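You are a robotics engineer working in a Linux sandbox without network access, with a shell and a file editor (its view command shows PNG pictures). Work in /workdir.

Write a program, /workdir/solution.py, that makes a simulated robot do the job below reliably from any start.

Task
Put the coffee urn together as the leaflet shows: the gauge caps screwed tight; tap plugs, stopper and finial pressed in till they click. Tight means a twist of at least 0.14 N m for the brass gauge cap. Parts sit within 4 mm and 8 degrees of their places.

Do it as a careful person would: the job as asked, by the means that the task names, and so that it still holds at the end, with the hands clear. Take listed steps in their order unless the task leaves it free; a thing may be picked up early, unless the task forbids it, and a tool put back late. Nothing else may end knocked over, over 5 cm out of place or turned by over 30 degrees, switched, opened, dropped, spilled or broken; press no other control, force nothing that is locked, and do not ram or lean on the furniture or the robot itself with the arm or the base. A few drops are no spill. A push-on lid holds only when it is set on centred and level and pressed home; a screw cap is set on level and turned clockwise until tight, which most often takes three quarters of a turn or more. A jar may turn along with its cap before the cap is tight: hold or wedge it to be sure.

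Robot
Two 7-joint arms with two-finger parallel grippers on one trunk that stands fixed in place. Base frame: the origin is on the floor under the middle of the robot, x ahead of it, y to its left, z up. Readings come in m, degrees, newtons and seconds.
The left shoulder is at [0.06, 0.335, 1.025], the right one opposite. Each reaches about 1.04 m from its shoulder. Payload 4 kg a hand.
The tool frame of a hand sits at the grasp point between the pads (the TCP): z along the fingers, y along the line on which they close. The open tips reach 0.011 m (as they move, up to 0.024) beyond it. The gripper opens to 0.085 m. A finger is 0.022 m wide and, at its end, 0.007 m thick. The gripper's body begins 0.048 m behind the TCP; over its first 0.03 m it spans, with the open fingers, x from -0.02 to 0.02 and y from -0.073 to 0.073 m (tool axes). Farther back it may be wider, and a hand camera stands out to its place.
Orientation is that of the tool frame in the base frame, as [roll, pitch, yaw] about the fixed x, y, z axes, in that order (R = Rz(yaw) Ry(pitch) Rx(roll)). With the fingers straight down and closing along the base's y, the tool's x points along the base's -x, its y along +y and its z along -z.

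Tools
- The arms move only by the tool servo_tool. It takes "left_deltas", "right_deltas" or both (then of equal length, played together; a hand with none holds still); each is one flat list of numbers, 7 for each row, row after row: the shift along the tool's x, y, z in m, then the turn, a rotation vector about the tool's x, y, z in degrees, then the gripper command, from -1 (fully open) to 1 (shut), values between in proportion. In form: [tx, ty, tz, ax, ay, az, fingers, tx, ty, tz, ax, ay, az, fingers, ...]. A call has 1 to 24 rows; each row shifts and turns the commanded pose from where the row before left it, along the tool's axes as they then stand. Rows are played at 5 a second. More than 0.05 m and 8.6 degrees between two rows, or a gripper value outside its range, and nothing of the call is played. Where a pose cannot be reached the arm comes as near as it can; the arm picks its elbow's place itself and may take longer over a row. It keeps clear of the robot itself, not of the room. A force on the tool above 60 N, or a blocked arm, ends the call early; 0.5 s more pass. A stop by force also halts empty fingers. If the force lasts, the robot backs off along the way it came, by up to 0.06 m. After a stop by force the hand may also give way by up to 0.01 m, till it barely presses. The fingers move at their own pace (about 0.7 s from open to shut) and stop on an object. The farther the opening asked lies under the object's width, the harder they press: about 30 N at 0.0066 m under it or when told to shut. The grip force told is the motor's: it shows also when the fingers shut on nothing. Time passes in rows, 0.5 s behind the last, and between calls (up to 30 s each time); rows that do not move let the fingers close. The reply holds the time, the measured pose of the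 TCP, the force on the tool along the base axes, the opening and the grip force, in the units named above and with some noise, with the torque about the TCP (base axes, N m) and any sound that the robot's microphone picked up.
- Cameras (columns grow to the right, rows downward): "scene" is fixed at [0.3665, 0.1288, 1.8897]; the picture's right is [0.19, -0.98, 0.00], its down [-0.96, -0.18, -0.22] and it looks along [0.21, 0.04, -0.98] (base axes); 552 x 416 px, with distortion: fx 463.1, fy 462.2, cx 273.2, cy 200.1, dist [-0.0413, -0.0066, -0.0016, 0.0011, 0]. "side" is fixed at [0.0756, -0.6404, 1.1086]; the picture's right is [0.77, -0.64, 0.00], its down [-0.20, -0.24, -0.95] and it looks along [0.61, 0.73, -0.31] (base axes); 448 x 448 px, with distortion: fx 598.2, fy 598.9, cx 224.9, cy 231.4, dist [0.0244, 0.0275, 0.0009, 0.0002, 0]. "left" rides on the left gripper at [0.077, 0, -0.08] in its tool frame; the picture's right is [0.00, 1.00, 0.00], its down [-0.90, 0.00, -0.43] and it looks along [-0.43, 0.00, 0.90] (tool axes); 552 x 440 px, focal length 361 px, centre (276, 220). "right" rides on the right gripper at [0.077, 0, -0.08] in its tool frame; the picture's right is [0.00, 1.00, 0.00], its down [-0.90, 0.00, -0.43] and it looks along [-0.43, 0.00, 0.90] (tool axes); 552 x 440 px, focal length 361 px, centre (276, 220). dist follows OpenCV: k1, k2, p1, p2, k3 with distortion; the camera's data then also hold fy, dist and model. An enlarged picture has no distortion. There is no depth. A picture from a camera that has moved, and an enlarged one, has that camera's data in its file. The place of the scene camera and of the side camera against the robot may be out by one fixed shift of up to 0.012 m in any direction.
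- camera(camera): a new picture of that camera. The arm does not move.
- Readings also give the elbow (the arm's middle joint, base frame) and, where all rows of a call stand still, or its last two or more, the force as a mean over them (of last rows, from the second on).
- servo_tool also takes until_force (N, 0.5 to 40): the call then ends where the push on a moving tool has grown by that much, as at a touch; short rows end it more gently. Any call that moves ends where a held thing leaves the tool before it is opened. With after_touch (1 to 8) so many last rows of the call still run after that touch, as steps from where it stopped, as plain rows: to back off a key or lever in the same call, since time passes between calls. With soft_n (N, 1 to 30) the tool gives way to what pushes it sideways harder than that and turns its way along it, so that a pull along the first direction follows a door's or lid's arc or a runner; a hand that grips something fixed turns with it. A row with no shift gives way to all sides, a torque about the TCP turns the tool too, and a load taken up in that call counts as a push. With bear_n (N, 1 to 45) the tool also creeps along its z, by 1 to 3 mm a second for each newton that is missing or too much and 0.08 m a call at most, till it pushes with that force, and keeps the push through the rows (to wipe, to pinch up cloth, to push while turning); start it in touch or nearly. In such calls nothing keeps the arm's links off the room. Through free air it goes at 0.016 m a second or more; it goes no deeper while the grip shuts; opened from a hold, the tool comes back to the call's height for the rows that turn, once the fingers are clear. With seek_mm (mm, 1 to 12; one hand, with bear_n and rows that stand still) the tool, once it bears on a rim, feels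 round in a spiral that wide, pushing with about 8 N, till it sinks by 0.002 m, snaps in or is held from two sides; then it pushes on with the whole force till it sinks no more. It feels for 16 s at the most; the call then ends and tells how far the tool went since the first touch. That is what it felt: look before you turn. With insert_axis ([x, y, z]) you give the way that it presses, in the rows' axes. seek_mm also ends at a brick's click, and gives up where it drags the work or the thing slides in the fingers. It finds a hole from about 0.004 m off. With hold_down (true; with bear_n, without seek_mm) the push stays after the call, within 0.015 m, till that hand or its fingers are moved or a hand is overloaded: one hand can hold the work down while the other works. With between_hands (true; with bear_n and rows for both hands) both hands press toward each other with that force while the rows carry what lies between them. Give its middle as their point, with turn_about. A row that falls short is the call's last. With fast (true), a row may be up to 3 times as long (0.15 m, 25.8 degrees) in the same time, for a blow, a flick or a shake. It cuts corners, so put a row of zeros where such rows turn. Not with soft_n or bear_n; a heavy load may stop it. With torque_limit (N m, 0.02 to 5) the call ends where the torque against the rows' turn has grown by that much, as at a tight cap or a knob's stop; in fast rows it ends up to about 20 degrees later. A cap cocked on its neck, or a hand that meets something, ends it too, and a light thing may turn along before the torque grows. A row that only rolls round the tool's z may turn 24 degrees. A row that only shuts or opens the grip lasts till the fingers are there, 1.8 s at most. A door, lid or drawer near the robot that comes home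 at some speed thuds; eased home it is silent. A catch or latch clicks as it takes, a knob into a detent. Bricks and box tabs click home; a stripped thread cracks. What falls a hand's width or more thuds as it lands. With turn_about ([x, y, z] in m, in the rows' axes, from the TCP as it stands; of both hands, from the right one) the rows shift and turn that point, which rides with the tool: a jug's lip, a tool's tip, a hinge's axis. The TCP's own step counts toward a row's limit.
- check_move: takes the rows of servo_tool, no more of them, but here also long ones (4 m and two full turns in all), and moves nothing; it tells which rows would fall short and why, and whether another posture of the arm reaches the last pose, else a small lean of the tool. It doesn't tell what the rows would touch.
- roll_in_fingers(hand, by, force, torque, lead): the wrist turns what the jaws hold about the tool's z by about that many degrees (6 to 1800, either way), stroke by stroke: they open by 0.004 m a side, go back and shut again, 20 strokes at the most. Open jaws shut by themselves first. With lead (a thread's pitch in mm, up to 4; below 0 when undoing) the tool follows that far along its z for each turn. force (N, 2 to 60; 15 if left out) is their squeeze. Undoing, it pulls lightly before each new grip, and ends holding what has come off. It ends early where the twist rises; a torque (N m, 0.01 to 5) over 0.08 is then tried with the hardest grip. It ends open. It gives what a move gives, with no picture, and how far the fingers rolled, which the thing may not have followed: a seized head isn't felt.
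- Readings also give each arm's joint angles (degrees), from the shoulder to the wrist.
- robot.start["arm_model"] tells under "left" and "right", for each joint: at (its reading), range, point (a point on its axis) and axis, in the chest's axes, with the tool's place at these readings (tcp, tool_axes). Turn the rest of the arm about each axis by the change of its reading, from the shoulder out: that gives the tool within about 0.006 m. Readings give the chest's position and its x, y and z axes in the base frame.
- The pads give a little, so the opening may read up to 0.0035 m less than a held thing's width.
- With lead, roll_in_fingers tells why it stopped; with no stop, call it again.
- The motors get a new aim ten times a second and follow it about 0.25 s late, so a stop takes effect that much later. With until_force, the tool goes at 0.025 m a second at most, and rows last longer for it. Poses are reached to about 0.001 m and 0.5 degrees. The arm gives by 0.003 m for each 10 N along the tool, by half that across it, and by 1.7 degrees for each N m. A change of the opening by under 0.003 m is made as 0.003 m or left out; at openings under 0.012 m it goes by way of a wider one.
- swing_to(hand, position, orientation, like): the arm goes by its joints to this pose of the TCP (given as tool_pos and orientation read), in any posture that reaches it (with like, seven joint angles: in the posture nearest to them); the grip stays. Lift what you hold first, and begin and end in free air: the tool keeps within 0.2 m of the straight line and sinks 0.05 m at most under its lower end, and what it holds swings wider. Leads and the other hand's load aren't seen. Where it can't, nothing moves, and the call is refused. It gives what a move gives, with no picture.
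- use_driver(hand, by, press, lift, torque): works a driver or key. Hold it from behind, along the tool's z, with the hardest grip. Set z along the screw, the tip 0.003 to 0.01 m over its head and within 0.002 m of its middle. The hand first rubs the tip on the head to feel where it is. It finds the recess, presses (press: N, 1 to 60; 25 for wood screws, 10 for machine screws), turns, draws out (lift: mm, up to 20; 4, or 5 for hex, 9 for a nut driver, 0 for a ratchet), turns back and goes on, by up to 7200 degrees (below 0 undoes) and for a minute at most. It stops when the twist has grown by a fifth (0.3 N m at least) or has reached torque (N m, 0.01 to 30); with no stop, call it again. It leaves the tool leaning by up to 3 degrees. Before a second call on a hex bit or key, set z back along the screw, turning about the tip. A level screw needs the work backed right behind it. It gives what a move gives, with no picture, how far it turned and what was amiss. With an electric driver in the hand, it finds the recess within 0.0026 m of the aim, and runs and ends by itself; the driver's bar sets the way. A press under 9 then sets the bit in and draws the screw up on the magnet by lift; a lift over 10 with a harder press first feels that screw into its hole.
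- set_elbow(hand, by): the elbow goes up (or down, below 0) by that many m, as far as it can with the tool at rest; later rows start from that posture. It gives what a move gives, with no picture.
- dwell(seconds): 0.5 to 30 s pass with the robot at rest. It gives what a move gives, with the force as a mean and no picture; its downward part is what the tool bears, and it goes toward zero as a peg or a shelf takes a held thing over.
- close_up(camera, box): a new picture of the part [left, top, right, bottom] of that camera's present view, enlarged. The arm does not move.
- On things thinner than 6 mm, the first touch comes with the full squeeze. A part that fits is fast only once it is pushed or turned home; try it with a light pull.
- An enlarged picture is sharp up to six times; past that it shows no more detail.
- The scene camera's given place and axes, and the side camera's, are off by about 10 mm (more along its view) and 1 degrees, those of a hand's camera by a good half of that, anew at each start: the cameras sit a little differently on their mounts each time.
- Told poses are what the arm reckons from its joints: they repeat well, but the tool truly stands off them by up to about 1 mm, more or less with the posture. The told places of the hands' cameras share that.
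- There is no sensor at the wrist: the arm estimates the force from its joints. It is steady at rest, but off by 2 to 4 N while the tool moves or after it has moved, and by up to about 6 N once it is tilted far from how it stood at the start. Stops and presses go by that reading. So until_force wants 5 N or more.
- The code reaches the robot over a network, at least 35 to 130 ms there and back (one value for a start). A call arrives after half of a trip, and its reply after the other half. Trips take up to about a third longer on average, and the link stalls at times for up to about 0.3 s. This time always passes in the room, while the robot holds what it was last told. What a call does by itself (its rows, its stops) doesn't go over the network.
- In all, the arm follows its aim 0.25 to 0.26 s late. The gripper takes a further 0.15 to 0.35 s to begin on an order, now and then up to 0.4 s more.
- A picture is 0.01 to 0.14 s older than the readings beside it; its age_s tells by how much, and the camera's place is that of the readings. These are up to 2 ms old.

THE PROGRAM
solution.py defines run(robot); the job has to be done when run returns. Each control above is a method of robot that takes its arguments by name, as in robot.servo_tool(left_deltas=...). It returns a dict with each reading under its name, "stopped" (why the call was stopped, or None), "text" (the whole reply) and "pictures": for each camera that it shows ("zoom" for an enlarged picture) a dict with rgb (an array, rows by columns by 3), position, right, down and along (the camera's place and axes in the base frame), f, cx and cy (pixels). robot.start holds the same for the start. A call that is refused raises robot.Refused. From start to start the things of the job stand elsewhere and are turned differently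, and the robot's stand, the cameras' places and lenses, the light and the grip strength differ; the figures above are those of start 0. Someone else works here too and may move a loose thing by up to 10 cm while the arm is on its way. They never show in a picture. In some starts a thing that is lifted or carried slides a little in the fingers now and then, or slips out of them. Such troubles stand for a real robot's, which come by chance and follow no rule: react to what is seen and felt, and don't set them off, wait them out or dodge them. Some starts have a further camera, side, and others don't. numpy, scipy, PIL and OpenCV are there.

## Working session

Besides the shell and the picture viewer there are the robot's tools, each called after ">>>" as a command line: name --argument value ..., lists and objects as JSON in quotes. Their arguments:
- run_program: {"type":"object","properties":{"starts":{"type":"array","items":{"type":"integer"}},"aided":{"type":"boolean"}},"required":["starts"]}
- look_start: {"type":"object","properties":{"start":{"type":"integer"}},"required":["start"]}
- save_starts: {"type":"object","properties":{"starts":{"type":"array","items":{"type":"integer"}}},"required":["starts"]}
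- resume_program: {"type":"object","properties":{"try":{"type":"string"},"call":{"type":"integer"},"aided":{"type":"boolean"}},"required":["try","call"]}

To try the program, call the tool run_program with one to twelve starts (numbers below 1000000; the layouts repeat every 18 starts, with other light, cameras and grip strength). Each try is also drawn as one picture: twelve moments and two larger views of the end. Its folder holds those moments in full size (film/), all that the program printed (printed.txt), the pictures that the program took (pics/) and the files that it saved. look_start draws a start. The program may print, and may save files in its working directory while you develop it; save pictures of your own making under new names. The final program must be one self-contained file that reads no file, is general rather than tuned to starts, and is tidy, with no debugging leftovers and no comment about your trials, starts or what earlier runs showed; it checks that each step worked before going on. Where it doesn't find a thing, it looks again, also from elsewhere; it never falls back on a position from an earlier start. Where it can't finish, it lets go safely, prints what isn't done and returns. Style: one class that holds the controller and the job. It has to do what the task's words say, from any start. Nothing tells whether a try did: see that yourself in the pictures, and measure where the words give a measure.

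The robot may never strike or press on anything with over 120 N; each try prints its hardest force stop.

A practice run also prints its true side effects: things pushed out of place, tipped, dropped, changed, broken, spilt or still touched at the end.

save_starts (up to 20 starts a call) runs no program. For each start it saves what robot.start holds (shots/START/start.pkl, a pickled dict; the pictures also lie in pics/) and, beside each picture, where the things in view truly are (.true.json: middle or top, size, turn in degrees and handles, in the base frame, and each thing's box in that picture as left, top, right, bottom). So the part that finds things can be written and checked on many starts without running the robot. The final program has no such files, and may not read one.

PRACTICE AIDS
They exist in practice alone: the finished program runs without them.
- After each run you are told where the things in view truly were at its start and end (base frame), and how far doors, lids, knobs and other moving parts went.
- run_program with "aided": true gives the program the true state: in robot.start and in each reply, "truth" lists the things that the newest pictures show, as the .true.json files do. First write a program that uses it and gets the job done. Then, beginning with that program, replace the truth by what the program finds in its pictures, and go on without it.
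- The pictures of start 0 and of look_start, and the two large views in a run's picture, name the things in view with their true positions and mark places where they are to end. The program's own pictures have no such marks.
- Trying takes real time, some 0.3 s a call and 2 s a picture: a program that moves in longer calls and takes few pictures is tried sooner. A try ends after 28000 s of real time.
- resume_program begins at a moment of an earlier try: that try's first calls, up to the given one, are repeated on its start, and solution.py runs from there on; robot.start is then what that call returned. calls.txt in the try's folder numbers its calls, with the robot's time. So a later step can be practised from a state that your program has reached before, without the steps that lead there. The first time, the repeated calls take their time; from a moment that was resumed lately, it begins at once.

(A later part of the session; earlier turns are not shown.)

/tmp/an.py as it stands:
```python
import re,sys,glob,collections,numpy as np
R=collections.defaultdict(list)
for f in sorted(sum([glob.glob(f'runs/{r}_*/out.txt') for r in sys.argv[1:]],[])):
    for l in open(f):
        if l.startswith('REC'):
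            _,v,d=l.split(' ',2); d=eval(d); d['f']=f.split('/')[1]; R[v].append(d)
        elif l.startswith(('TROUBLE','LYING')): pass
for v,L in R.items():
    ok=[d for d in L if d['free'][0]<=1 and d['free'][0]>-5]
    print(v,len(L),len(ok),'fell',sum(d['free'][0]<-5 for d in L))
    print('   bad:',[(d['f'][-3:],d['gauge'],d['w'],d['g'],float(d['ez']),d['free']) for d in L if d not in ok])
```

>>> run_program --starts '[200,128,134,122,179,159,125,132]' --aided true

```text
start 200: the program ran to its end; ended at 1202 s after 734 calls; force stops 0; side effects: none; picture: runs/080_start200/film.png
truly, at the start (base frame, m): inner coffee pot middle [0.77, 0.292, 0.78], turned -79.0 degrees; brass filter basket middle [0.727, 0.444, 0.75], turned -88.0 degrees; water spreader middle [0.555, 0.441, 0.733], turned -91.0 degrees; domed urn lid middle [0.877, -0.22, 0.765], turned -84.0 degrees; urn drip tray middle [0.545, 0.302, 0.73], turned -88.0 degrees; black drip grid middle [0.646, 0.277, 0.734], turned -91.0 degrees; gauge glass middle [0.637, -0.046, 0.777], turned -85.0 degrees; orange gauge seal middle [0.564, -0.053, 0.724], turned -100.0 degrees; gauge glass middle [0.641, -0.093, 0.777], turned -85.0 degrees; orange gauge seal middle [0.504, -0.082, 0.724], turned -85.0 degrees; brass finial middle [0.714, -0.048, 0.738], turned -71.0 degrees; brass gauge cap middle [0.534, -0.146, 0.734], turned -122.0 degrees; blue tap plug middle [0.645, -0.143, 0.748], turned -85.0 degrees; brass gauge cap middle [0.518, -0.198, 0.734], turned -104.0 degrees; red tap plug middle [0.65, -0.199, 0.748], turned -85.0 degrees; black filler stopper middle [0.572, -0.203, 0.734], turned -105.0 degrees
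truly, at the end (base frame, m): inner coffee pot middle [0.77, 0.292, 0.78], turned -79.0 degrees; brass filter basket middle [0.727, 0.444, 0.75], turned -88.0 degrees; water spreader middle [0.555, 0.441, 0.733], turned -91.0 degrees; domed urn lid middle [0.877, -0.22, 0.765], turned -84.0 degrees; urn drip tray middle [0.545, 0.302, 0.73], turned -88.0 degrees; black drip grid middle [0.646, 0.277, 0.734], turned -91.0 degrees; gauge glass middle [0.623, 0.07, 0.875], turned -60.0 degrees; orange gauge seal middle [0.546, 0.138, 0.733], turned -8.0 degrees; gauge glass middle [0.624, 0.15, 0.875], turned 138.0 degrees; orange gauge seal middle [0.593, 0.12, 0.729], turned -73.0 degrees; brass finial middle [0.714, -0.048, 0.738], turned -71.0 degrees; brass gauge cap middle [0.534, -0.146, 0.734], turned -122.0 degrees; blue tap plug middle [0.645, -0.143, 0.748], turned -85.0 degrees; brass gauge cap middle [0.518, -0.198, 0.734], turned -104.0 degrees; red tap plug middle [0.65, -0.199, 0.748], turned -85.0 degrees; black filler stopper middle [0.572, -0.203, 0.734], turned -105.0 degrees
REC w18 {'gauge': 1, 'err': [0.2, 0.0], 'e0': [-0.3, 0.0], 'ez': np.float64(2.2), 'w': 18.5, 'g': 4.0, 'held': (0, 0), 'free': (0, 0), 'end': (0, 0)}
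REC w18L {'gauge': 1, 'err': [-0.1, -0.8], 'e0': [-0.0, 0.3], 'ez': np.float64(1.5), 'w': 17.9, 'g': 4.0, 'held': (0, 0), 'free': (0, 0), 'end': (0, 0)}
REC rose {'gauge': 1, 'err': [-0.4, -0.0], 'e0': [0.6, -0.5], 'ez': np.float64(2.5), 'w': 17.9, 'g': 3.9, 'held': (0, 0), 'free': (0, 0), 'end': (0, 0)}
REC w18 {'gauge': 0, 'err': [-0.2, 0.2], 'e0': [0.1, -0.6], 'ez': np.float64(1.3), 'w': 17.9, 'g': 3.6, 'held': (1, 5), 'free': (0, 0), 'end': (0, 0)}
REC w18L {'gauge': 0, 'err': [0.8, 0.0], 'e0': [-1.0, -0.1], 'ez': np.float64(3.5), 'w': 17.9, 'g': 4.6, 'held': (1, 0), 'free': (0, 0), 'end': (0, 0)}
REC rose {'gauge': 0, 'err': [-0.3, -0.1], 'e0': [-0.6, 0.3], 'ez': np.float64(0.3), 'w': 16.8, 'g': 0.1, 'held': (-186, 90), 'free': (-186, 90), 'end': (-186, 90)}
REC w18 {'gauge': 1, 'err': [0.1, 0.0], 'e0': [-0.4, 0.3], 'ez': np.float64(2.7), 'w': 17.9, 'g': 4.4, 'held': (0, 0), 'free': (0, 0), 'end': (0, 0)}
REC w18L {'gauge': 1, 'err': [0.3, -0.3], 'e0': [0.7, 0.2], 'ez': np.float64(2.7), 'w': 17.9, 'g': 3.5, 'held': (1, 0), 'free': (0, 0), 'end': (0, 0)}
REC rose {'gauge': 1, 'err': [-0.9, 0.7], 'e0': [0.5, -0.1], 'ez': np.float64(7.9), 'w': 18.5, 'g': 3.2, 'held': (8, 34), 'free': (8, 30), 'end': (8, 30)}
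REC w18 {'gauge': 0, 'err': [0.3, -0.5], 'e0': [-0.5, -0.2], 'ez': np.float64(1.1), 'w': 17.2, 'g': 0.0, 'held': (-190, 0), 'free': (-190, 0), 'end': (-190, 0)}
The coffee urn is put together.
spent {'servo_tool': (492, 452), 'swing_to': (5, 6), 'check_move': (76, 15), 'camera': (122, 47), 'close_up': (20, 11), 'dwell': (19, 5)} 702 cpu 76

start 128: the program ran to its end; ended at 931 s after 552 calls; force stops 0; side effects: none; picture: runs/080_start128/film.png
truly, at the start (base frame, m): inner coffee pot middle [0.77, 0.292, 0.78], turned -79.0 degrees; brass filter basket middle [0.727, 0.445, 0.75], turned -88.0 degrees; water spreader middle [0.555, 0.441, 0.733], turned -91.0 degrees; domed urn lid middle [0.877, -0.219, 0.765], turned -84.0 degrees; urn drip tray middle [0.544, 0.302, 0.73], turned -88.0 degrees; black drip grid middle [0.646, 0.277, 0.734], turned -91.0 degrees; gauge glass middle [0.637, -0.046, 0.777], turned -85.0 degrees; orange gauge seal middle [0.564, -0.053, 0.724], turned -100.0 degrees; gauge glass middle [0.641, -0.093, 0.777], turned -85.0 degrees; orange gauge seal middle [0.504, -0.082, 0.724], turned -85.0 degrees; brass finial middle [0.714, -0.047, 0.738], turned -71.0 degrees; brass gauge cap middle [0.534, -0.146, 0.734], turned -122.0 degrees; blue tap plug middle [0.645, -0.143, 0.748], turned -85.0 degrees; brass gauge cap middle [0.518, -0.198, 0.734], turned -104.0 degrees; red tap plug middle [0.65, -0.198, 0.748], turned -85.0 degrees; black filler stopper middle [0.572, -0.202, 0.734], turned -105.0 degrees
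truly, at the end (base frame, m): inner coffee pot middle [0.77, 0.292, 0.78], turned -79.0 degrees; brass filter basket middle [0.727, 0.445, 0.75], turned -88.0 degrees; water spreader middle [0.555, 0.441, 0.733], turned -91.0 degrees; domed urn lid middle [0.877, -0.219, 0.765], turned -84.0 degrees; urn drip tray middle [0.544, 0.302, 0.73], turned -88.0 degrees; black drip grid middle [0.646, 0.277, 0.734], turned -91.0 degrees; gauge glass middle [0.622, 0.07, 0.875], turned 33.0 degrees; orange gauge seal middle [0.618, 0.155, 0.926], turned -125.0 degrees; gauge glass middle [0.623, 0.151, 0.875], turned 119.0 degrees; orange gauge seal middle [0.587, 0.109, 0.729], turned -150.0 degrees; brass finial middle [0.714, -0.047, 0.738], turned -71.0 degrees; brass gauge cap middle [0.534, -0.146, 0.734], turned -122.0 degrees; blue tap plug middle [0.645, -0.143, 0.748], turned -85.0 degrees; brass gauge cap middle [0.518, -0.198, 0.734], turned -104.0 degrees; red tap plug middle [0.65, -0.198, 0.748], turned -85.0 degrees; black filler stopper middle [0.572, -0.202, 0.734], turned -105.0 degrees
REC rose {'gauge': 1, 'err': [-0.0, 0.3], 'e0': [0.5, 0.1], 'ez': np.float64(2.2), 'w': 18.2, 'g': 7.4, 'held': (1, 1), 'free': (0, 0), 'end': (0, 0)}
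REC w18 {'gauge': 0, 'err': [0.2, 0.3], 'e0': [0.7, -0.4], 'ez': np.float64(6.0), 'w': 18.5, 'g': 4.7, 'held': (1, 0), 'free': (0, 0), 'end': (0, 0)}
REC w18L {'gauge': 0, 'err': [0.0, 0.3], 'e0': [0.2, -1.0], 'ez': np.float64(1.2), 'w': 18.5, 'g': 6.0, 'held': (1, 2), 'free': (0, 0), 'end': (0, 0)}
REC rose {'gauge': 0, 'err': [-0.4, 0.1], 'e0': [-0.0, -0.5], 'ez': np.float64(8.0), 'w': 17.5, 'g': 3.3, 'held': (8, 41), 'free': (8, 45), 'end': (8, 45)}
TROUBLE the seal has slipped out of the fingers
REC w18 {'gauge': 1, 'err': [0.3, -0.8], 'e0': [-0.3, -0.0], 'ez': np.float64(-1.3), 'w': 17.5, 'g': 4.2, 'held': (10, 30), 'free': (8, 48), 'end': (8, 48)}
REC w18L {'gauge': 1, 'err': [0.7, 0.9], 'e0': [-0.1, 0.4], 'ez': np.float64(4.8), 'w': 18.8, 'g': 5.8, 'held': (0, 0), 'free': (0, 0), 'end': (0, 0)}
REC rose {'gauge': 1, 'err': [-0.2, -0.2], 'e0': [0.3, 0.1], 'ez': np.float64(3.5), 'w': 18.2, 'g': 4.9, 'held': (1, 0), 'free': (0, 0), 'end': (0, 0)}
REC w18 {'gauge': 0, 'err': [-0.6, 0.1], 'e0': [0.5, -0.1], 'ez': np.float64(2.2), 'w': 16.8, 'g': 2.2, 'held': (5, 77), 'free': (5, 89), 'end': (5, 89)}
TROUBLE the seal has slipped out of the fingers
The coffee urn is put together.
spent {'servo_tool': (364, 352), 'swing_to': (5, 5), 'check_move': (58, 12), 'camera': (94, 40), 'close_up': (18, 11), 'dwell': (13, 4)} 578 cpu 67

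start 134: the program ran to its end; ended at 1668 s after 1014 calls; force stops 0; side effects: urn seal0 is still touched; picture: runs/080_start134/film.png
truly, at the start (base frame, m): inner coffee pot middle [0.823, 0.293, 0.78], turned -86.0 degrees; brass filter basket middle [0.755, 0.476, 0.75], turned -88.0 degrees; water spreader middle [0.562, 0.452, 0.733], turned -114.0 degrees; domed urn lid middle [0.835, -0.16, 0.765], turned -78.0 degrees; urn drip tray middle [0.546, 0.305, 0.73], turned -85.0 degrees; black drip grid middle [0.693, 0.281, 0.734], turned -101.0 degrees; gauge glass middle [0.626, -0.119, 0.777], turned -87.0 degrees; orange gauge seal middle [0.51, -0.063, 0.724], turned -103.0 degrees; gauge glass middle [0.629, -0.166, 0.777], turned -87.0 degrees; orange gauge seal middle [0.596, -0.05, 0.724], turned -78.0 degrees; brass finial middle [0.726, -0.046, 0.738], turned -88.0 degrees; brass gauge cap middle [0.673, -0.045, 0.734], turned -116.0 degrees; blue tap plug middle [0.631, -0.216, 0.748], turned -87.0 degrees; brass gauge cap middle [0.534, -0.138, 0.734], turned -62.0 degrees; red tap plug middle [0.635, -0.272, 0.748], turned -87.0 degrees; black filler stopper middle [0.519, -0.238, 0.734], turned -110.0 degrees
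truly, at the end (base frame, m): inner coffee pot middle [0.823, 0.293, 0.78], turned -86.0 degrees; brass filter basket middle [0.755, 0.476, 0.75], turned -88.0 degrees; water spreader middle [0.562, 0.452, 0.733], turned -114.0 degrees; domed urn lid middle [0.835, -0.16, 0.765], turned -78.0 degrees; urn drip tray middle [0.546, 0.305, 0.73], turned -85.0 degrees; black drip grid middle [0.693, 0.281, 0.734], turned -101.0 degrees; gauge glass middle [0.622, 0.07, 0.875], turned 97.0 degrees; orange gauge seal middle [0.562, -0.049, 0.765], turned 158.0 degrees; gauge glass middle [0.623, 0.15, 0.875], turned 72.0 degrees; orange gauge seal middle [0.586, 0.333, 0.729], turned -71.0 degrees; brass finial middle [0.726, -0.046, 0.738], turned -88.0 degrees; brass gauge cap middle [0.673, -0.045, 0.734], turned -116.0 degrees; blue tap plug middle [0.631, -0.216, 0.748], turned -87.0 degrees; brass gauge cap middle [0.534, -0.138, 0.734], turned -62.0 degrees; red tap plug middle [0.635, -0.272, 0.748], turned -87.0 degrees; black filler stopper middle [0.519, -0.238, 0.734], turned -110.0 degrees
REC w18 {'gauge': 0, 'err': [0.6, -0.0], 'e0': [-0.3, -1.0], 'ez': np.float64(2.8), 'w': 17.9, 'g': 8.6, 'held': (1, 4), 'free': (0, 0), 'end': (0, 0)}
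REC w18L {'gauge': 0, 'err': [0.7, -0.3], 'e0': [-0.3, -0.2], 'ez': np.float64(0.8), 'w': 17.9, 'g': 5.8, 'held': (1, 1), 'free': (0, 0), 'end': (0, 0)}
REC rose {'gauge': 0, 'err': [0.1, -0.2], 'e0': [-0.3, -0.8], 'ez': np.float64(4.8), 'w': 17.9, 'g': 8.3, 'held': (8, 29), 'free': (9, 28), 'end': (9, 28)}
REC w18 {'gauge': 1, 'err': [-0.6, -0.6], 'e0': [0.5, 0.2], 'ez': np.float64(4.2), 'w': 17.9, 'g': 7.9, 'held': (1, 0), 'free': (0, 0), 'end': (0, 0)}
REC w18L {'gauge': 1, 'err': [0.6, -0.5], 'e0': [-0.7, -0.3], 'ez': np.float64(3.5), 'w': 17.9, 'g': 8.3, 'held': (1, 0), 'free': (0, 0), 'end': (0, 0)}
REC rose {'gauge': 1, 'err': [0.4, -0.4], 'e0': [0.5, -0.4], 'ez': np.float64(1.6), 'w': 17.9, 'g': 5.6, 'held': (1, 2), 'free': (1, 2), 'end': (1, 2)}
REC w18 {'gauge': 0, 'err': [0.9, 0.1], 'e0': [0.4, -0.1], 'ez': np.float64(0.3), 'w': 17.9, 'g': 7.1, 'held': (3, 1), 'free': (1, 0), 'end': (1, 0)}
REC w18L {'gauge': 0, 'err': [-0.3, -0.2], 'e0': [0.3, -0.4], 'ez': np.float64(4.0), 'w': 17.9, 'g': 2.0, 'held': (0, 0), 'free': (0, 0), 'end': (0, 0)}
REC rose {'gauge': 0, 'err': [0.5, -0.3], 'e0': [0.1, -0.5], 'ez': np.float64(0.2), 'w': 18.2, 'g': 7.0, 'held': (3, 4), 'free': (0, 0), 'end': (0, 0)}
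Traceback (most recent call last):
KeyboardInterrupt: time cap
spent {'servo_tool': (700, 621), 'swing_to': (3, 4), 'check_move': (101, 16), 'camera': (163, 65), 'close_up': (20, 11), 'dwell': (27, 7)} 900 cpu 88

start 122: the program ran to its end; ended at 1612 s after 986 calls; force stops 0; side effects: urn seal0 is still touched; picture: runs/080_start122/film.png
truly, at the start (base frame, m): inner coffee pot middle [0.762, 0.295, 0.78], turned -90.0 degrees; brass filter basket middle [0.752, 0.499, 0.75], turned -68.0 degrees; water spreader middle [0.549, 0.443, 0.733], turned -76.0 degrees; domed urn lid middle [0.891, -0.103, 0.765], turned -94.0 degrees; urn drip tray middle [0.542, 0.287, 0.73], turned -83.0 degrees; black drip grid middle [0.637, 0.289, 0.734], turned -90.0 degrees; gauge glass middle [0.643, -0.128, 0.777], turned -89.0 degrees; orange gauge seal middle [0.527, -0.039, 0.724], turned -84.0 degrees; gauge glass middle [0.644, -0.175, 0.777], turned -89.0 degrees; orange gauge seal middle [0.621, -0.056, 0.724], turned -87.0 degrees; brass finial middle [0.722, -0.106, 0.738], turned -95.0 degrees; brass gauge cap middle [0.587, -0.164, 0.734], turned -102.0 degrees; blue tap plug middle [0.644, -0.225, 0.748], turned -89.0 degrees; brass gauge cap middle [0.563, -0.223, 0.734], turned -106.0 degrees; red tap plug middle [0.645, -0.281, 0.748], turned -89.0 degrees; black filler stopper middle [0.525, -0.293, 0.734], turned -124.0 degrees
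truly, at the end (base frame, m): inner coffee pot middle [0.762, 0.295, 0.78], turned -90.0 degrees; brass filter basket middle [0.752, 0.499, 0.75], turned -68.0 degrees; water spreader middle [0.549, 0.443, 0.733], turned -76.0 degrees; domed urn lid middle [0.891, -0.103, 0.765], turned -94.0 degrees; urn drip tray middle [0.542, 0.287, 0.73], turned -83.0 degrees; black drip grid middle [0.637, 0.289, 0.734], turned -90.0 degrees; gauge glass middle [0.623, 0.07, 0.875], turned -105.0 degrees; orange gauge seal middle [0.624, 0.151, 0.924], turned -106.0 degrees; gauge glass middle [0.623, 0.15, 0.876], turned 153.0 degrees; orange gauge seal middle [0.575, 0.061, 0.733], turned -155.0 degrees; brass finial middle [0.722, -0.106, 0.738], turned -95.0 degrees; brass gauge cap middle [0.587, -0.164, 0.734], turned -102.0 degrees; blue tap plug middle [0.644, -0.225, 0.748], turned -89.0 degrees; brass gauge cap middle [0.563, -0.223, 0.734], turned -106.0 degrees; red tap plug middle [0.645, -0.281, 0.748], turned -89.0 degrees; black filler stopper middle [0.525, -0.293, 0.734], turned -124.0 degrees
REC rose {'gauge': 1, 'err': [0.1, -0.4], 'e0': [-0.9, -0.6], 'ez': np.float64(-0.2), 'w': 16.5, 'g': 0.1, 'held': (-186, 90), 'free': (-186, 90), 'end': (-186, 90)}
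REC w18 {'gauge': 0, 'err': [-0.7, -0.0], 'e0': [-0.4, -0.3], 'ez': np.float64(6.4), 'w': 18.0, 'g': 8.8, 'held': (8, 48), 'free': (8, 48), 'end': (8, 48)}
REC w18L {'gauge': 0, 'err': [-0.0, 0.5], 'e0': [-0.1, -0.6], 'ez': np.float64(5.7), 'w': 18.0, 'g': 7.3, 'held': (1, 3), 'free': (0, 0), 'end': (0, 0)}
REC rose {'gauge': 0, 'err': [-0.3, -0.2], 'e0': [0.6, 0.2], 'ez': np.float64(4.4), 'w': 18.0, 'g': 6.6, 'held': (5, 9), 'free': (5, 8), 'end': (5, 8)}
REC w18 {'gauge': 1, 'err': [-0.2, 0.7], 'e0': [0.4, 0.7], 'ez': np.float64(2.2), 'w': 18.0, 'g': 5.7, 'held': (0, 0), 'free': (0, 0), 'end': (0, 0)}
REC w18L {'gauge': 1, 'err': [0.1, 0.2], 'e0': [0.3, -0.0], 'ez': np.float64(3.1), 'w': 18.0, 'g': 6.7, 'held': (1, 0), 'free': (0, 0), 'end': (0, 0)}
REC rose {'gauge': 1, 'err': [0.6, -0.6], 'e0': [-0.1, -0.8], 'ez': np.float64(2.6), 'w': 18.0, 'g': 7.1, 'held': (0, 0), 'free': (0, 0), 'end': (0, 0)}
REC w18 {'gauge': 0, 'err': [-0.4, -0.9], 'e0': [0.4, -0.0], 'ez': np.float64(2.4), 'w': 18.0, 'g': 6.8, 'held': (1, 0), 'free': (0, 0), 'end': (0, 0)}
REC w18L {'gauge': 0, 'err': [-0.3, 0.7], 'e0': [0.6, -0.1], 'ez': np.float64(2.6), 'w': 18.3, 'g': 8.5, 'held': (1, 3), 'free': (0, 0), 'end': (0, 0)}
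Traceback (most recent call last):
KeyboardInterrupt: time cap
spent {'servo_tool': (678, 616), 'swing_to': (3, 4), 'check_move': (99, 17), 'camera': (161, 63), 'close_up': (19, 11), 'dwell': (26, 7)} 901 cpu 91

start 179: the program ran to its end; ended at 304 s after 200 calls; force stops 0; side effects: none; picture: runs/080_start179/film.png
truly, at the start (base frame, m): inner coffee pot middle [0.778, 0.317, 0.78], turned -91.0 degrees; brass filter basket middle [0.716, 0.493, 0.75], turned -61.0 degrees; water spreader middle [0.554, 0.478, 0.733], turned -76.0 degrees; domed urn lid middle [0.843, -0.197, 0.765], turned -110.0 degrees; urn drip tray middle [0.542, 0.325, 0.73], turned -88.0 degrees; black drip grid middle [0.643, 0.31, 0.734], turned -90.0 degrees; gauge glass middle [0.644, -0.06, 0.777], turned -89.0 degrees; orange gauge seal middle [0.596, -0.133, 0.724], turned -88.0 degrees; gauge glass middle [0.645, -0.107, 0.777], turned -89.0 degrees; orange gauge seal middle [0.583, -0.041, 0.724], turned -83.0 degrees; brass finial middle [0.707, -0.066, 0.738], turned -97.0 degrees; brass gauge cap middle [0.551, -0.138, 0.734], turned -97.0 degrees; blue tap plug middle [0.646, -0.157, 0.748], turned -89.0 degrees; brass gauge cap middle [0.561, -0.2, 0.734], turned -113.0 degrees; red tap plug middle [0.647, -0.213, 0.748], turned -89.0 degrees; black filler stopper middle [0.661, -0.293, 0.734], turned -103.0 degrees
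truly, at the end (base frame, m): inner coffee pot middle [0.778, 0.317, 0.78], turned -91.0 degrees; brass filter basket middle [0.716, 0.493, 0.75], turned -61.0 degrees; water spreader middle [0.554, 0.478, 0.733], turned -76.0 degrees; domed urn lid middle [0.843, -0.197, 0.765], turned -110.0 degrees; urn drip tray middle [0.542, 0.325, 0.73], turned -88.0 degrees; black drip grid middle [0.643, 0.31, 0.734], turned -90.0 degrees; gauge glass middle [0.624, 0.07, 0.875], turned -90.0 degrees; orange gauge seal middle [0.631, 0.139, 0.728], turned 134.0 degrees; gauge glass middle [0.623, 0.15, 0.875], turned -138.0 degrees; orange gauge seal middle [0.683, 0.199, 0.724], turned 124.0 degrees; brass finial middle [0.707, -0.066, 0.738], turned -97.0 degrees; brass gauge cap middle [0.551, -0.138, 0.734], turned -97.0 degrees; blue tap plug middle [0.646, -0.157, 0.748], turned -89.0 degrees; brass gauge cap middle [0.561, -0.2, 0.734], turned -113.0 degrees; red tap plug middle [0.647, -0.213, 0.748], turned -89.0 degrees; black filler stopper middle [0.661, -0.293, 0.734], turned -103.0 degrees
REC w18 {'gauge': 0, 'err': [-0.4, -0.0], 'e0': [-0.2, 0.6], 'ez': np.float64(1.3), 'w': 18.0, 'g': 7.3, 'held': (1, 0), 'free': (0, 0), 'end': (0, 0)}
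REC w18L {'gauge': 0, 'err': [-0.1, 1.0], 'e0': [0.3, -0.3], 'ez': np.float64(3.5), 'w': 18.3, 'g': 6.5, 'held': (7, 54), 'free': (7, 54), 'end': (7, 54)}
TROUBLE the seal has slipped out of the fingers
REC rose {'gauge': 0, 'err': [-0.3, 0.0], 'e0': [-0.2, -0.3], 'ez': np.float64(0.1), 'w': 15.9, 'g': 0.0, 'held': (-191, 0), 'free': (-191, 0), 'end': (-191, 0)}
The coffee urn is put together.
spent {'servo_tool': (107, 86), 'swing_to': (5, 5), 'check_move': (26, 6), 'camera': (41, 18), 'close_up': (18, 10), 'dwell': (3, 1)} 257 cpu 47

start 159: the program ran to its end; ended at 1617 s after 946 calls; force stops 0; side effects: urn seal0 is still touched; picture: runs/080_start159/film.png
truly, at the start (base frame, m): inner coffee pot middle [0.762, 0.296, 0.78], turned -89.0 degrees; brass filter basket middle [0.718, 0.487, 0.75], turned -88.0 degrees; water spreader middle [0.587, 0.495, 0.733], turned -108.0 degrees; domed urn lid middle [0.851, -0.157, 0.765], turned -94.0 degrees; urn drip tray middle [0.534, 0.289, 0.73], turned -89.0 degrees; black drip grid middle [0.631, 0.282, 0.734], turned -95.0 degrees; gauge glass middle [0.652, -0.136, 0.777], turned -91.0 degrees; orange gauge seal middle [0.559, -0.052, 0.724], turned -97.0 degrees; gauge glass middle [0.652, -0.183, 0.777], turned -91.0 degrees; orange gauge seal middle [0.508, -0.052, 0.724], turned -81.0 degrees; brass finial middle [0.726, -0.089, 0.738], turned -55.0 degrees; brass gauge cap middle [0.608, -0.061, 0.734], turned -73.0 degrees; blue tap plug middle [0.651, -0.233, 0.748], turned -91.0 degrees; brass gauge cap middle [0.589, -0.175, 0.734], turned -110.0 degrees; red tap plug middle [0.65, -0.289, 0.748], turned -91.0 degrees; black filler stopper middle [0.521, -0.273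, 0.734], turned -113.0 degrees
truly, at the end (base frame, m): inner coffee pot middle [0.762, 0.296, 0.78], turned -89.0 degrees; brass filter basket middle [0.718, 0.487, 0.75], turned -88.0 degrees; water spreader middle [0.587, 0.495, 0.733], turned -108.0 degrees; domed urn lid middle [0.851, -0.157, 0.765], turned -94.0 degrees; urn drip tray middle [0.534, 0.289, 0.73], turned -89.0 degrees; black drip grid middle [0.631, 0.282, 0.734], turned -95.0 degrees; gauge glass middle [0.624, 0.07, 0.875], turned 57.0 degrees; orange gauge seal middle [0.561, -0.111, 0.725], turned 163.0 degrees; gauge glass middle [0.623, 0.149, 0.875], turned -180.0 degrees; orange gauge seal middle [0.591, 0.174, 0.733], turned 179.0 degrees; brass finial middle [0.726, -0.089, 0.738], turned -55.0 degrees; brass gauge cap middle [0.608, -0.061, 0.734], turned -73.0 degrees; blue tap plug middle [0.651, -0.233, 0.748], turned -91.0 degrees; brass gauge cap middle [0.589, -0.175, 0.734], turned -110.0 degrees; red tap plug middle [0.65, -0.289, 0.748], turned -91.0 degrees; black filler stopper middle [0.521, -0.273, 0.734], turned -113.0 degrees
REC w18L {'gauge': 1, 'err': [0.6, -0.4], 'e0': [0.5, -0.9], 'ez': np.float64(1.5), 'w': 17.9, 'g': 4.4, 'held': (4, 7), 'free': (0, 0), 'end': (0, 0)}
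REC rose {'gauge': 1, 'err': [-0.4, 0.3], 'e0': [-0.7, -0.5], 'ez': np.float64(8.8), 'w': 17.9, 'g': 2.7, 'held': (8, 31), 'free': (8, 28), 'end': (8, 28)}
REC w18 {'gauge': 0, 'err': [0.3, -0.1], 'e0': [-0.1, 0.2], 'ez': np.float64(6.6), 'w': 16.3, 'g': 0.5, 'held': (7, 52), 'free': (7, 55), 'end': (7, 55)}
REC w18L {'gauge': 0, 'err': [0.1, 0.8], 'e0': [-0.2, 1.3], 'ez': np.float64(2.6), 'w': 17.6, 'g': 2.1, 'held': (4, 78), 'free': (6, 77), 'end': (6, 77)}
REC rose {'gauge': 0, 'err': [0.7, 0.0], 'e0': [0.5, -0.5], 'ez': np.float64(1.3), 'w': 17.9, 'g': 4.4, 'held': (0, 0), 'free': (0, 0), 'end': (0, 0)}
REC w18 {'gauge': 1, 'err': [0.7, -0.0], 'e0': [0.1, -0.1], 'ez': np.float64(-0.0), 'w': 17.9, 'g': 6.0, 'held': (3, 5), 'free': (0, 0), 'end': (0, 0)}
REC w18L {'gauge': 1, 'err': [0.4, -0.9], 'e0': [-0.4, 0.3], 'ez': np.float64(0.4), 'w': 17.9, 'g': 5.4, 'held': (2, 1), 'free': (0, 0), 'end': (0, 0)}
REC rose {'gauge': 1, 'err': [0.2, 0.9], 'e0': [0.3, 0.6], 'ez': np.float64(2.6), 'w': 17.9, 'g': 5.1, 'held': (0, 0), 'free': (0, 0), 'end': (0, 0)}
REC w18 {'gauge': 0, 'err': [-1.0, 0.8], 'e0': [-0.9, -0.2], 'ez': np.float64(1.8), 'w': 17.9, 'g': 5.2, 'held': (5, 9), 'free': (5, 8), 'end': (5, 8)}
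Traceback (most recent call last):
KeyboardInterrupt: time cap
spent {'servo_tool': (652, 627), 'swing_to': (3, 4), 'check_move': (94, 17), 'camera': (153, 64), 'close_up': (19, 11), 'dwell': (25, 6)} 900 cpu 85

start 125: the program ran to its end; ended at 735 s after 472 calls; force stops 0; side effects: none; picture: runs/080_start125/film.png
truly, at the start (base frame, m): inner coffee pot middle [0.778, 0.317, 0.78], turned -91.0 degrees; brass filter basket middle [0.716, 0.493, 0.75], turned -61.0 degrees; water spreader middle [0.554, 0.478, 0.733], turned -76.0 degrees; domed urn lid middle [0.843, -0.197, 0.765], turned -110.0 degrees; urn drip tray middle [0.542, 0.325, 0.73], turned -88.0 degrees; black drip grid middle [0.643, 0.31, 0.734], turned -90.0 degrees; gauge glass middle [0.644, -0.06, 0.777], turned -89.0 degrees; orange gauge seal middle [0.596, -0.133, 0.724], turned -88.0 degrees; gauge glass middle [0.645, -0.107, 0.777], turned -89.0 degrees; orange gauge seal middle [0.583, -0.041, 0.724], turned -83.0 degrees; brass finial middle [0.707, -0.066, 0.738], turned -97.0 degrees; brass gauge cap middle [0.551, -0.138, 0.734], turned -97.0 degrees; blue tap plug middle [0.646, -0.157, 0.748], turned -89.0 degrees; brass gauge cap middle [0.561, -0.2, 0.734], turned -113.0 degrees; red tap plug middle [0.647, -0.213, 0.748], turned -89.0 degrees; black filler stopper middle [0.661, -0.293, 0.734], turned -103.0 degrees
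truly, at the end (base frame, m): inner coffee pot middle [0.778, 0.317, 0.78], turned -91.0 degrees; brass filter basket middle [0.716, 0.493, 0.75], turned -61.0 degrees; water spreader middle [0.554, 0.478, 0.733], turned -76.0 degrees; domed urn lid middle [0.843, -0.197, 0.765], turned -110.0 degrees; urn drip tray middle [0.542, 0.325, 0.73], turned -88.0 degrees; black drip grid middle [0.643, 0.31, 0.734], turned -90.0 degrees; gauge glass middle [0.623, 0.071, 0.875], turned 89.0 degrees; orange gauge seal middle [0.58, 0.101, 0.728], turned -29.0 degrees; gauge glass middle [0.623, 0.15, 0.875], turned -1.0 degrees; orange gauge seal middle [0.714, -0.093, 0.729], turned -16.0 degrees; brass finial middle [0.707, -0.066, 0.738], turned -97.0 degrees; brass gauge cap middle [0.551, -0.138, 0.734], turned -97.0 degrees; blue tap plug middle [0.646, -0.157, 0.748], turned -89.0 degrees; brass gauge cap middle [0.561, -0.2, 0.734], turned -113.0 degrees; red tap plug middle [0.647, -0.213, 0.748], turned -89.0 degrees; black filler stopper middle [0.661, -0.293, 0.734], turned -103.0 degrees
REC w18 {'gauge': 1, 'err': [0.1, 0.4], 'e0': [0.7, -0.4], 'ez': np.float64(1.8), 'w': 18.0, 'g': 5.3, 'held': (1, 3), 'free': (0, 0), 'end': (0, 0)}
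REC w18L {'gauge': 1, 'err': [-0.4, -1.2], 'e0': [-0.3, 0.7], 'ez': np.float64(-0.2), 'w': 15.8, 'g': 0.1, 'held': (-195, 0), 'free': (-195, 0), 'end': (-195, 0)}
REC rose {'gauge': 1, 'err': [0.4, 0.2], 'e0': [0.2, 0.3], 'ez': np.float64(2.8), 'w': 18.0, 'g': 5.1, 'held': (1, 0), 'free': (0, 0), 'end': (0, 0)}
REC w18 {'gauge': 0, 'err': [-0.0, 0.3], 'e0': [0.0, -0.2], 'ez': np.float64(4.2), 'w': 18.0, 'g': 7.7, 'held': (1, 0), 'free': (0, 0), 'end': (0, 0)}
REC w18L {'gauge': 0, 'err': [-0.9, 0.0], 'e0': [-0.0, -0.2], 'ez': np.float64(1.8), 'w': 18.0, 'g': 7.5, 'held': (8, 31), 'free': (8, 30), 'end': (8, 30)}
REC rose {'gauge': 0, 'err': [0.7, -0.7], 'e0': [-0.2, -0.1], 'ez': np.float64(9.5), 'w': 16.9, 'g': 3.3, 'held': (8, 34), 'free': (8, 32), 'end': (8, 32)}
REC w18 {'gauge': 1, 'err': [-1.2, 0.3], 'e0': [0.6, 0.1], 'ez': np.float64(8.1), 'w': 18.0, 'g': 6.1, 'held': (8, 39), 'free': (8, 40), 'end': (8, 40)}
TROUBLE the seal has slipped out of the fingers
REC w18L {'gauge': 1, 'err': [0.3, 0.4], 'e0': [-0.5, 0.1], 'ez': np.float64(2.9), 'w': 17.6, 'g': 2.7, 'held': (6, 74), 'free': (6, 76), 'end': (6, 76)}
TROUBLE the seal has slipped out of the fingers
The coffee urn is put together.
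spent {'servo_tool': (302, 268), 'swing_to': (5, 5), 'check_move': (51, 9), 'camera': (83, 33), 'close_up': (20, 11), 'dwell': (11, 3)} 477 cpu 61

start 132: the program ran to its end; ended at 976 s after 609 calls; force stops 0; side effects: none; picture: runs/080_start132/film.png
truly, at the start (base frame, m): inner coffee pot middle [0.763, 0.29, 0.78], turned -84.0 degrees; brass filter basket middle [0.767, 0.482, 0.75], turned -89.0 degrees; water spreader middle [0.569, 0.508, 0.733], turned -118.0 degrees; domed urn lid middle [0.859, -0.139, 0.765], turned -94.0 degrees; urn drip tray middle [0.542, 0.329, 0.73], turned -91.0 degrees; black drip grid middle [0.642, 0.287, 0.734], turned -86.0 degrees; gauge glass middle [0.621, -0.125, 0.777], turned -84.0 degrees; orange gauge seal middle [0.552, -0.045, 0.724], turned -95.0 degrees; gauge glass middle [0.625, -0.172, 0.777], turned -84.0 degrees; orange gauge seal middle [0.516, -0.041, 0.724], turned -92.0 degrees; brass finial middle [0.619, -0.045, 0.738], turned -61.0 degrees; brass gauge cap middle [0.509, -0.095, 0.734], turned -92.0 degrees; blue tap plug middle [0.63, -0.222, 0.748], turned -84.0 degrees; brass gauge cap middle [0.561, -0.214, 0.734], turned -92.0 degrees; red tap plug middle [0.636, -0.278, 0.748], turned -84.0 degrees; black filler stopper middle [0.565, -0.311, 0.734], turned -89.0 degrees
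truly, at the end (base frame, m): inner coffee pot middle [0.763, 0.29, 0.78], turned -84.0 degrees; brass filter basket middle [0.767, 0.482, 0.75], turned -89.0 degrees; water spreader middle [0.569, 0.508, 0.733], turned -118.0 degrees; domed urn lid middle [0.859, -0.139, 0.765], turned -94.0 degrees; urn drip tray middle [0.542, 0.329, 0.73], turned -91.0 degrees; black drip grid middle [0.642, 0.287, 0.734], turned -86.0 degrees; gauge glass middle [0.623, 0.15, 0.875], turned -43.0 degrees; orange gauge seal middle [0.545, 0.125, 0.733], turned -135.0 degrees; gauge glass middle [0.623, 0.07, 0.875], turned -174.0 degrees; orange gauge seal middle [0.618, 0.155, 0.925], turned -84.0 degrees; brass finial middle [0.619, -0.045, 0.738], turned -61.0 degrees; brass gauge cap middle [0.509, -0.095, 0.734], turned -92.0 degrees; blue tap plug middle [0.63, -0.222, 0.748], turned -84.0 degrees; brass gauge cap middle [0.561, -0.214, 0.734], turned -92.0 degrees; red tap plug middle [0.636, -0.278, 0.748], turned -84.0 degrees; black filler stopper middle [0.565, -0.311, 0.734], turned -89.0 degrees
REC w18 {'gauge': 0, 'err': [0.4, 0.0], 'e0': [0.0, 0.2], 'ez': np.float64(4.3), 'w': 16.7, 'g': 1.3, 'held': (6, 67), 'free': (6, 80), 'end': (6, 80)}
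REC w18L {'gauge': 0, 'err': [0.3, 0.6], 'e0': [0.3, -0.7], 'ez': np.float64(1.9), 'w': 18.1, 'g': 5.0, 'held': (0, 0), 'free': (0, 0), 'end': (0, 0)}
REC rose {'gauge': 0, 'err': [0.4, -0.7], 'e0': [-0.1, -0.1], 'ez': np.float64(3.2), 'w': 18.1, 'g': 4.3, 'held': (0, 0), 'free': (0, 0), 'end': (0, 0)}
REC w18 {'gauge': 1, 'err': [0.3, -0.7], 'e0': [0.0, 0.2], 'ez': np.float64(2.9), 'w': 18.1, 'g': 4.3, 'held': (0, 0), 'free': (0, 0), 'end': (0, 0)}
REC w18L {'gauge': 1, 'err': [0.7, 0.2], 'e0': [-0.1, 0.5], 'ez': np.float64(3.6), 'w': 18.1, 'g': 4.4, 'held': (1, 0), 'free': (0, 0), 'end': (0, 0)}
REC rose {'gauge': 1, 'err': [-0.7, 0.0], 'e0': [-0.3, -0.2], 'ez': np.float64(2.4), 'w': 18.1, 'g': 4.8, 'held': (1, 4), 'free': (0, 0), 'end': (0, 0)}
REC w18 {'gauge': 0, 'err': [-0.2, -0.1], 'e0': [-0.2, 0.1], 'ez': np.float64(3.3), 'w': 18.1, 'g': 4.7, 'held': (0, 0), 'free': (0, 0), 'end': (0, 0)}
REC w18L {'gauge': 0, 'err': [-0.3, 0.2], 'e0': [0.2, -0.1], 'ez': np.float64(3.6), 'w': 18.1, 'g': 5.0, 'held': (0, 0), 'free': (0, 0), 'end': (0, 0)}
REC rose {'gauge': 0, 'err': [-0.2, 0.4], 'e0': [-0.5, 1.2], 'ez': np.float64(6.4), 'w': 16.7, 'g': 0.7, 'held': (6, 64), 'free': (6, 64), 'end': (6, 64)}
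TROUBLE the seal has slipped out of the fingers
The coffee urn is put together.
spent {'servo_tool': (408, 387), 'swing_to': (5, 5), 'check_move': (62, 11), 'camera': (102, 40), 'close_up': (17, 9), 'dwell': (15, 4)} 613 cpu 65
```

```bash
cd /workdir; python3 /tmp/an.py 080; python3 /tmp/an.py 079 080 | grep -v bad
```

```text
w18 49 37 fell 1
   bad: [('122', 1, 17.1, 2.1, 0.3, (8, 23)), ('122', 0, 16.8, 1.6, 0.1, (7, 17)), ('122', 0, 18.0, 8.8, 6.4, (8, 48)), ('125', 1, 18.0, 6.1, 8.1, (8, 40)), ('128', 1, 17.5, 4.2, -1.3, (8, 48)), ('128', 0, 16.8, 2.2, 2.2, (5, 89)), ('132', 0, 16.7, 1.3, 4.3, (6, 80)), ('134', 0, 17.9, 6.1, 5.2, (8, 20)), ('159', 1, 17.9, 4.4, 1.6, (8, 16)), ('159', 0, 16.3, 0.5, 6.6, (7, 55)), ('159', 0, 17.9, 5.2, 1.8, (5, 8)), ('200', 0, 17.2, 0.0, 1.1, (-190, 0))]
w18L 46 36 fell 2
   bad: [('122', 0, 18.0, 6.0, 1.1, (8, 31)), ('125', 1, 15.8, 0.1, -0.2, (-195, 0)), ('125', 0, 18.0, 7.5, 1.8, (8, 30)), ('125', 1, 17.6, 2.7, 2.9, (6, 76)), ('132', 0, 18.4, 7.9, 2.3, (7, 60)), ('134', 1, 17.6, 3.2, 8.9, (8, 23)), ('134', 0, 17.3, 0.2, -0.1, (-190, 90)), ('159', 0, 17.6, 2.1, 2.6, (6, 77)), ('179', 0, 18.3, 6.5, 3.5, (7, 54)), ('200', 0, 17.9, 2.6, 9.0, (8, 25))]
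rose 44 24 fell 3
   bad: [('122', 0, 18.0, 7.8, 4.4, (7, 13)), ('122', 1, 18.9, 10.3, 7.7, (8, 50)), ('122', 1, 16.5, 0.1, -0.2, (-186, 90)), ('122', 0, 18.0, 6.6, 4.4, (5, 8)), ('125', 0, 17.6, 2.1, 8.8, (8, 23)), ('125', 0, 16.9, 3.3, 9.5, (8, 32)), ('128', 0, 18.2, 6.3, 3.8, (4, 10)), ('128', 0, 17.5, 3.3, 8.0, (8, 45)), ('132', 0, 18.1, 3.5, 5.0, (7, 54)), ('132', 0, 16.7, 0.7, 6.4, (6, 64)), ('134', 0, 17.9, 7.0, 1.9, (5, 8)), ('134', 0, 17.9, 8.3, 4.8, (9, 28)), ('159', 0, 17.9, 3.1, 9.4, (8, 25)), ('159', 1, 17.9, 4.0, -0.0, (9, 22)), ('159', 0, 17.6, 2.7, 8.1, (8, 43)), ('159', 1, 17.9, 2.7, 8.8, (8, 28)), ('179', 0, 15.9, 0.0, 0.1, (-191, 0)), ('200', 0, 17.9, 4.0, 0.5, (9, 26)), ('200', 0, 16.8, 0.1, 0.3, (-186, 90)), ('200', 1, 18.5, 3.2, 7.9, (8, 30))]
now 36 23 fell 0
w12 34 25 fell 0
w12n 31 20 fell 0
w18 80 62 fell 2
w18L 46 36 fell 2
rose 44 24 fell 3
```

```bash
cd /workdir; cat > /tmp/an2.py <<'E'
import re,sys,glob,collections,numpy as np
from scipy.optimize import minimize
L=[]
for f in sorted(sum([glob.glob(f'runs/{r}_*/out.txt') for r in sys.argv[1:]],[])):
    for l in open(f):
        if l.startswith('REC'):
            _,v,d=l.split(' ',2); d=eval(d); d['f']=f.split('/')[1][-3:]; d['v']=v; d['ok']=-5<d['free'][0]<=1; L.append(d)
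for g in (0,1):
    S=[d for d in L if d['gauge']==g]
    ok=np.array([d['ok'] for d in S]); print('gauge',g,len(S),ok.mean())
    for name,X in (('err',np.array([d['err'] for d in S])),('e0',np.array([d['e0'] for d in S])),('sum',np.array([np.add(d['err'],d['e0']) for d in S]))):
        print('  ',name,'ok mean',X[ok].mean(0).round(2),'bad mean',X[~ok].mean(0).round(2),'se',(X.std(0)/np.sqrt((~ok).sum())).round(2),'rms ok',np.sqrt((X[ok]**2).sum(1).mean()).round(2),'bad',np.sqrt((X[~ok]**2).sum(1).mean()).round(2))
    for f in sorted({d['f'] for d in S}):
        T=[d for d in S if d['f']==f]; print('    ',f,len(T),sum(d['ok'] for d in T))
E
python3 /tmp/an2.py 079 080; grep -n "GAUGES =" src/*.py; grep -n "TRIES_ASIDE =" src/*.py; sed -n '/def check_grip/,/def check_base/p' src/e_job.py
```

```text
gauge 0 149 0.610738255033557
   err ok mean [0.06 0.03] bad mean [-0.1  -0.02] se [0.06 0.06] rms ok 0.61 bad 0.75
   e0 ok mean [ 0.07 -0.04] bad mean [-0.14  0.02] se [0.06 0.06] rms ok 0.56 bad 0.7
   sum ok mean [ 0.14 -0.  ] bad mean [-0.24  0.  ] se [0.09 0.08] rms ok 0.8 bad 1.16
     122 29 14
     125 6 3
     128 21 13
     132 9 5
     134 29 20
     159 21 14
     179 10 5
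     200 24 17
gauge 1 122 0.8114754098360656
   err ok mean [0.11 0.07] bad mean [-0.1   0.08] se [0.1  0.11] rms ok 0.67 bad 0.8
   e0 ok mean [ 0.06 -0.02] bad mean [-0.01 -0.01] se [0.08 0.09] rms ok 0.57 bad 0.59
   sum ok mean [0.16 0.05] bad mean [-0.11  0.07] se [0.12 0.14] rms ok 0.88 bad 0.95
     122 24 21
     125 5 2
     128 18 16
     132 6 6
     134 24 19
     159 20 13
     179 4 4
     200 21 18
src/b_models.py:42:GAUGES = [(-94, 40), (-94, -40)]
src/b_models.py:161:TRIES_ASIDE = [(0, 0, 0), (0, 0, 0), (-2, 0, 0), (2, 0, 0), (0, 2, 0), (0, -2, 0)]
    def check_grip(self, view):
        """Makes sure that the part is still in the fingers, and measures how it sits there."""
        part = self.held
        form, known = SHAPES[part.kind], view.tool @ part.in_hand
        if not self.grips_something(part.hand):
            part.pose, self.held = known, None
            self.forget(part, fallen=True)
            raise RuntimeError(f'the {part.kind} has slipped out of the fingers')
        if part.grip.squeeze:
            form = warped(form, np.diag([1, self.width(part.hand) / part.grip.width, 1, 1]))
        if part.final:
            pose, quality = fit_in_fingers(view, form, known, self.obstacles(), part.kind in WIDE)
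            self.mark(view, SHAPES[part.kind], pose, self.obstacles(), quality)  #DEV
            self.note('grip', quality, self.true(part.kind, pose))  #DEV
            if gap_between(known, pose)[0] > 2: self.note('slid', (inverse(known) @ pose)[:3, 3], gap_between(known, pose)[1])  #DEV
            if quality > 0.3:
                part.in_hand = inverse(view.tool) @ pose
            elif quality < 0.24 and part.kind in WIDE:
                part.final = False
                raise RuntimeError(f'the {part.kind} hangs askew in the fingers')

    def set_down(self):
        """Sets the held part down on the table, to be searched for and taken anew."""
        part, hand = self.held, self.held.hand
        plan = self.plan_set_down(hand, part, altered(part.grip, pose=inverse(part.in_hand)))
        if plan.cost == np.inf:
            raise RuntimeError(f'there is no room to set the {part.kind} down')
        down, above = plan.way
        above = shifted(above, UP * (self.table - apply(down, self.load())[:, 2].min()))
        self.travel(hand, above)
        self.awkward.append((hand, above))
        self.move(hand, shifted(down, UP * 12), shifted(down, -UP), step=8, until_force=6)
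        self.ease_off(hand)
        self.set_fingers(hand, plan.opening)
        part.pose, self.held = down @ part.in_hand, None
        self.note('!', 'set down', lean_of(part.pose), 180 - lean_of(down), self.true(part.kind, part.pose))  #DEV
        self.forget(part, fallen=True)
        self.move(hand, above, step=12)

    # ------------------------------------------------------------ putting it in

    def remeasure(self, view, base, spot):
        """Measures anew, round a spot, the thing that a part goes on; tells whether it is still about there."""
        if share_in_sight(view, SHAPES[base.kind], base.pose, self.in_front_of(view, base)) < 0.22:
            return True
        pose, quality = self.settle(view, base, base.pose, 3, spot, by_colour=False)
        for depth in (-3, 3, -6, 6) if quality < 0.48 else ():
            other, rival = self.settle(view, base, shifted(base.pose, UP * depth), 5, spot, by_colour=False)
            if rival > quality + 0.1:
                pose, quality = other, rival
        self.note('base', base.kind, apply(pose, spot) - apply(base.pose, spot), yaw_of(pose), quality)  #DEV
        if quality > 0.38:
            self.carry_along(base, pose)
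        return quality > 0.38

    def check_base(self, view, base, seat):
```

```bash
cd /workdir; sed -n '/def call/,/def swing/p' src/d_robot.py | head -190; cat > /tmp/an3.py <<'E'
exec(open('/tmp/an2.py').read().split('for g in')[0])
for g in (0,1,None):
    S=[d for d in L if d['gauge']==g or g is None]
    ok=np.array([d['ok'] for d in S],float); E=np.array([d['err'] for d in S]); E0=np.array([d['e0'] for d in S])
    for k in (0,0.5,1):
        X=E+k*E0
        def nll(p):
            z=p[2]-p[3]*((X-p[:2])**2).sum(1); return (np.logaddexp(0,z)-ok*z).sum()
        r=minimize(nll,[0,0,1,0.5]); print(g,k,r.x.round(2),round(r.fun,1),np.sqrt(np.diag(r.hess_inv)).round(2))
E
python3 /tmp/an3.py 079 080
```

```text
    def call(self, control, **arguments):
        """Uses one of the robot's controls and takes in its readings."""
        try:
            reply = getattr(self.robot, control)(**arguments)
        except self.robot.Refused as refusal:
            raise RuntimeError(f'{control} was refused: {refusal}') from refusal
        if 'left_tool_pos' in reply:
            self.state = reply
        self.clicked |= 'snap' in reply['text']
        return reply

    def tool(self, hand):
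        axes = Rotation.from_euler('xyz', self.state[f'{hand}_orientation'], degrees=True).as_matrix()
        return pose_of(1000 * np.array(self.state[f'{hand}_tool_pos']), axes)

    def width(self, hand):
        return 1000 * self.state[f'{hand}_width']

    def grips_something(self, hand):
        """Whether the fingers bear on a thing that keeps them from the opening asked."""
        if self.fingers[hand] == 0:
            return self.width(hand) > 1.2
        return self.state[f'{hand}_gripper_force'] > 1.2

    def origin(self, hand):
        """Where the next rows begin: at the tool, or at its last aim if something holds it back from there."""
        return self.tool(hand) if self.aims[hand] is None else self.aims[hand]

    def rows(self, hand, poses):
        """One row of servo_tool for each pose."""
        rows = []
        for start, end in zip([self.origin(hand), *poses], poses):
            step = inverse(start) @ end
            turn = Rotation.from_matrix(step[:3, :3]).as_rotvec(degrees=True)
            rows.append([*step[:3, 3] / 1000, *turn, np.clip(1 - self.fingers[hand] / 42.5, -1, 1)])
        return np.array(rows)

    def move(self, hand, *goals, step=35.0, **options):
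        """Goes straight from goal to goal, with a short rest at each; gives the last reply."""
        poses = []
        for start, goal in zip([self.origin(hand), *goals], goals):
            poses += between(start, goal, step) + [goal]
        rows = self.rows(hand, poses)
        for first in range(0, len(rows), 24):
            reply = self.call('servo_tool', **{f'{hand}_deltas': rows[first:first + 24].ravel().tolist()}, **options)
            if reply['stopped']:
                break
        played = not reply['stopped'] and 'out of reach' not in reply['text']
        held_back = 'until_force' in options and gap_between(self.tool(hand), goals[-1])[0] > 2.2
        self.aims[hand] = goals[-1] if played and held_back else None
        self.trace(hand, goals[-1], reply)  #DEV
        return reply

    def go(self, hand, *goals, **options):
        """A move through free air that has to arrive."""
        reply = self.move(hand, *goals, **options)
        if not reply['stopped'] and gap_between(self.tool(hand), goals[-1])[0] > 3:
            self.call('dwell', seconds=1.0)
            self.aims[hand] = None
        distance, angle = gap_between(self.tool(hand), goals[-1])
        if reply['stopped'] or distance > 6 or angle > 3:
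            raise RuntimeError(f'the {hand} hand did not get where it should: {reply["stopped"] or "it fell short"}')

    def ease_off(self, hand):
        """Takes the aim back to the height at which something holds the tool."""
        aim = self.aims[hand]
        if aim is not None:
            self.move(hand, shifted(aim, UP * (self.tool(hand) - aim)[2, 3]), step=8)

    def feel_for_hole(self, hand):
        """Bears down lightly and feels round in a spiral till the tool sinks."""
        self.aims[hand] = None
        rows = self.rows(hand, [self.tool(hand)] * 2)
        reply = self.call('servo_tool', **{f'{hand}_deltas': rows.ravel().tolist()}, bear_n=9, seek_mm=3,
                          insert_axis=(-UP @ self.tool(hand)[:3, :3]).tolist())
        self.trace(hand, None, reply, 'bear')  #DEV
        return reply

    def set_fingers(self, hand, width):
        self.fingers[hand] = width
        row = self.rows(hand, [self.tool(hand)])[0]
        reply = self.call('servo_tool', **{f'{hand}_deltas': [0.0] * 6 + [float(row[6])]})
        self.trace(hand, None, reply)  #DEV
        return reply

    def swing(self, hand, pose, like=EASY_POSTURE):
0 0 [0.37 0.13 1.07 1.02] 94.2 [0.24 0.19 0.26 0.45]
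0 0.5 [0.32 0.13 1.39 1.34] 87.5 [0.15 0.13 0.29 0.39]
0 1 [0.4  0.18 1.45 0.9 ] 85.4 [0.18 0.17 0.29 0.24]
1 0 [0.45 0.02 2.1  0.89] 55.8 [0.4  0.25 0.35 0.5 ]
1 0.5 [0.88 0.14 2.2  0.55] 56.0 [0.84 0.34 0.47 0.46]
1 1 [1.95 0.16 2.44 0.22] 56.6 [2.77 0.73 1.19 0.29]
None 0 [0.5  0.14 1.46 0.82] 156.9 [0.27 0.18 0.22 0.32]
None 0.5 [0.48 0.15 1.67 0.97] 150.2 [0.2  0.13 0.23 0.27]
None 1 [0.62 0.17 1.69 0.63] 148.9 [0.23 0.16 0.22 0.17]
```

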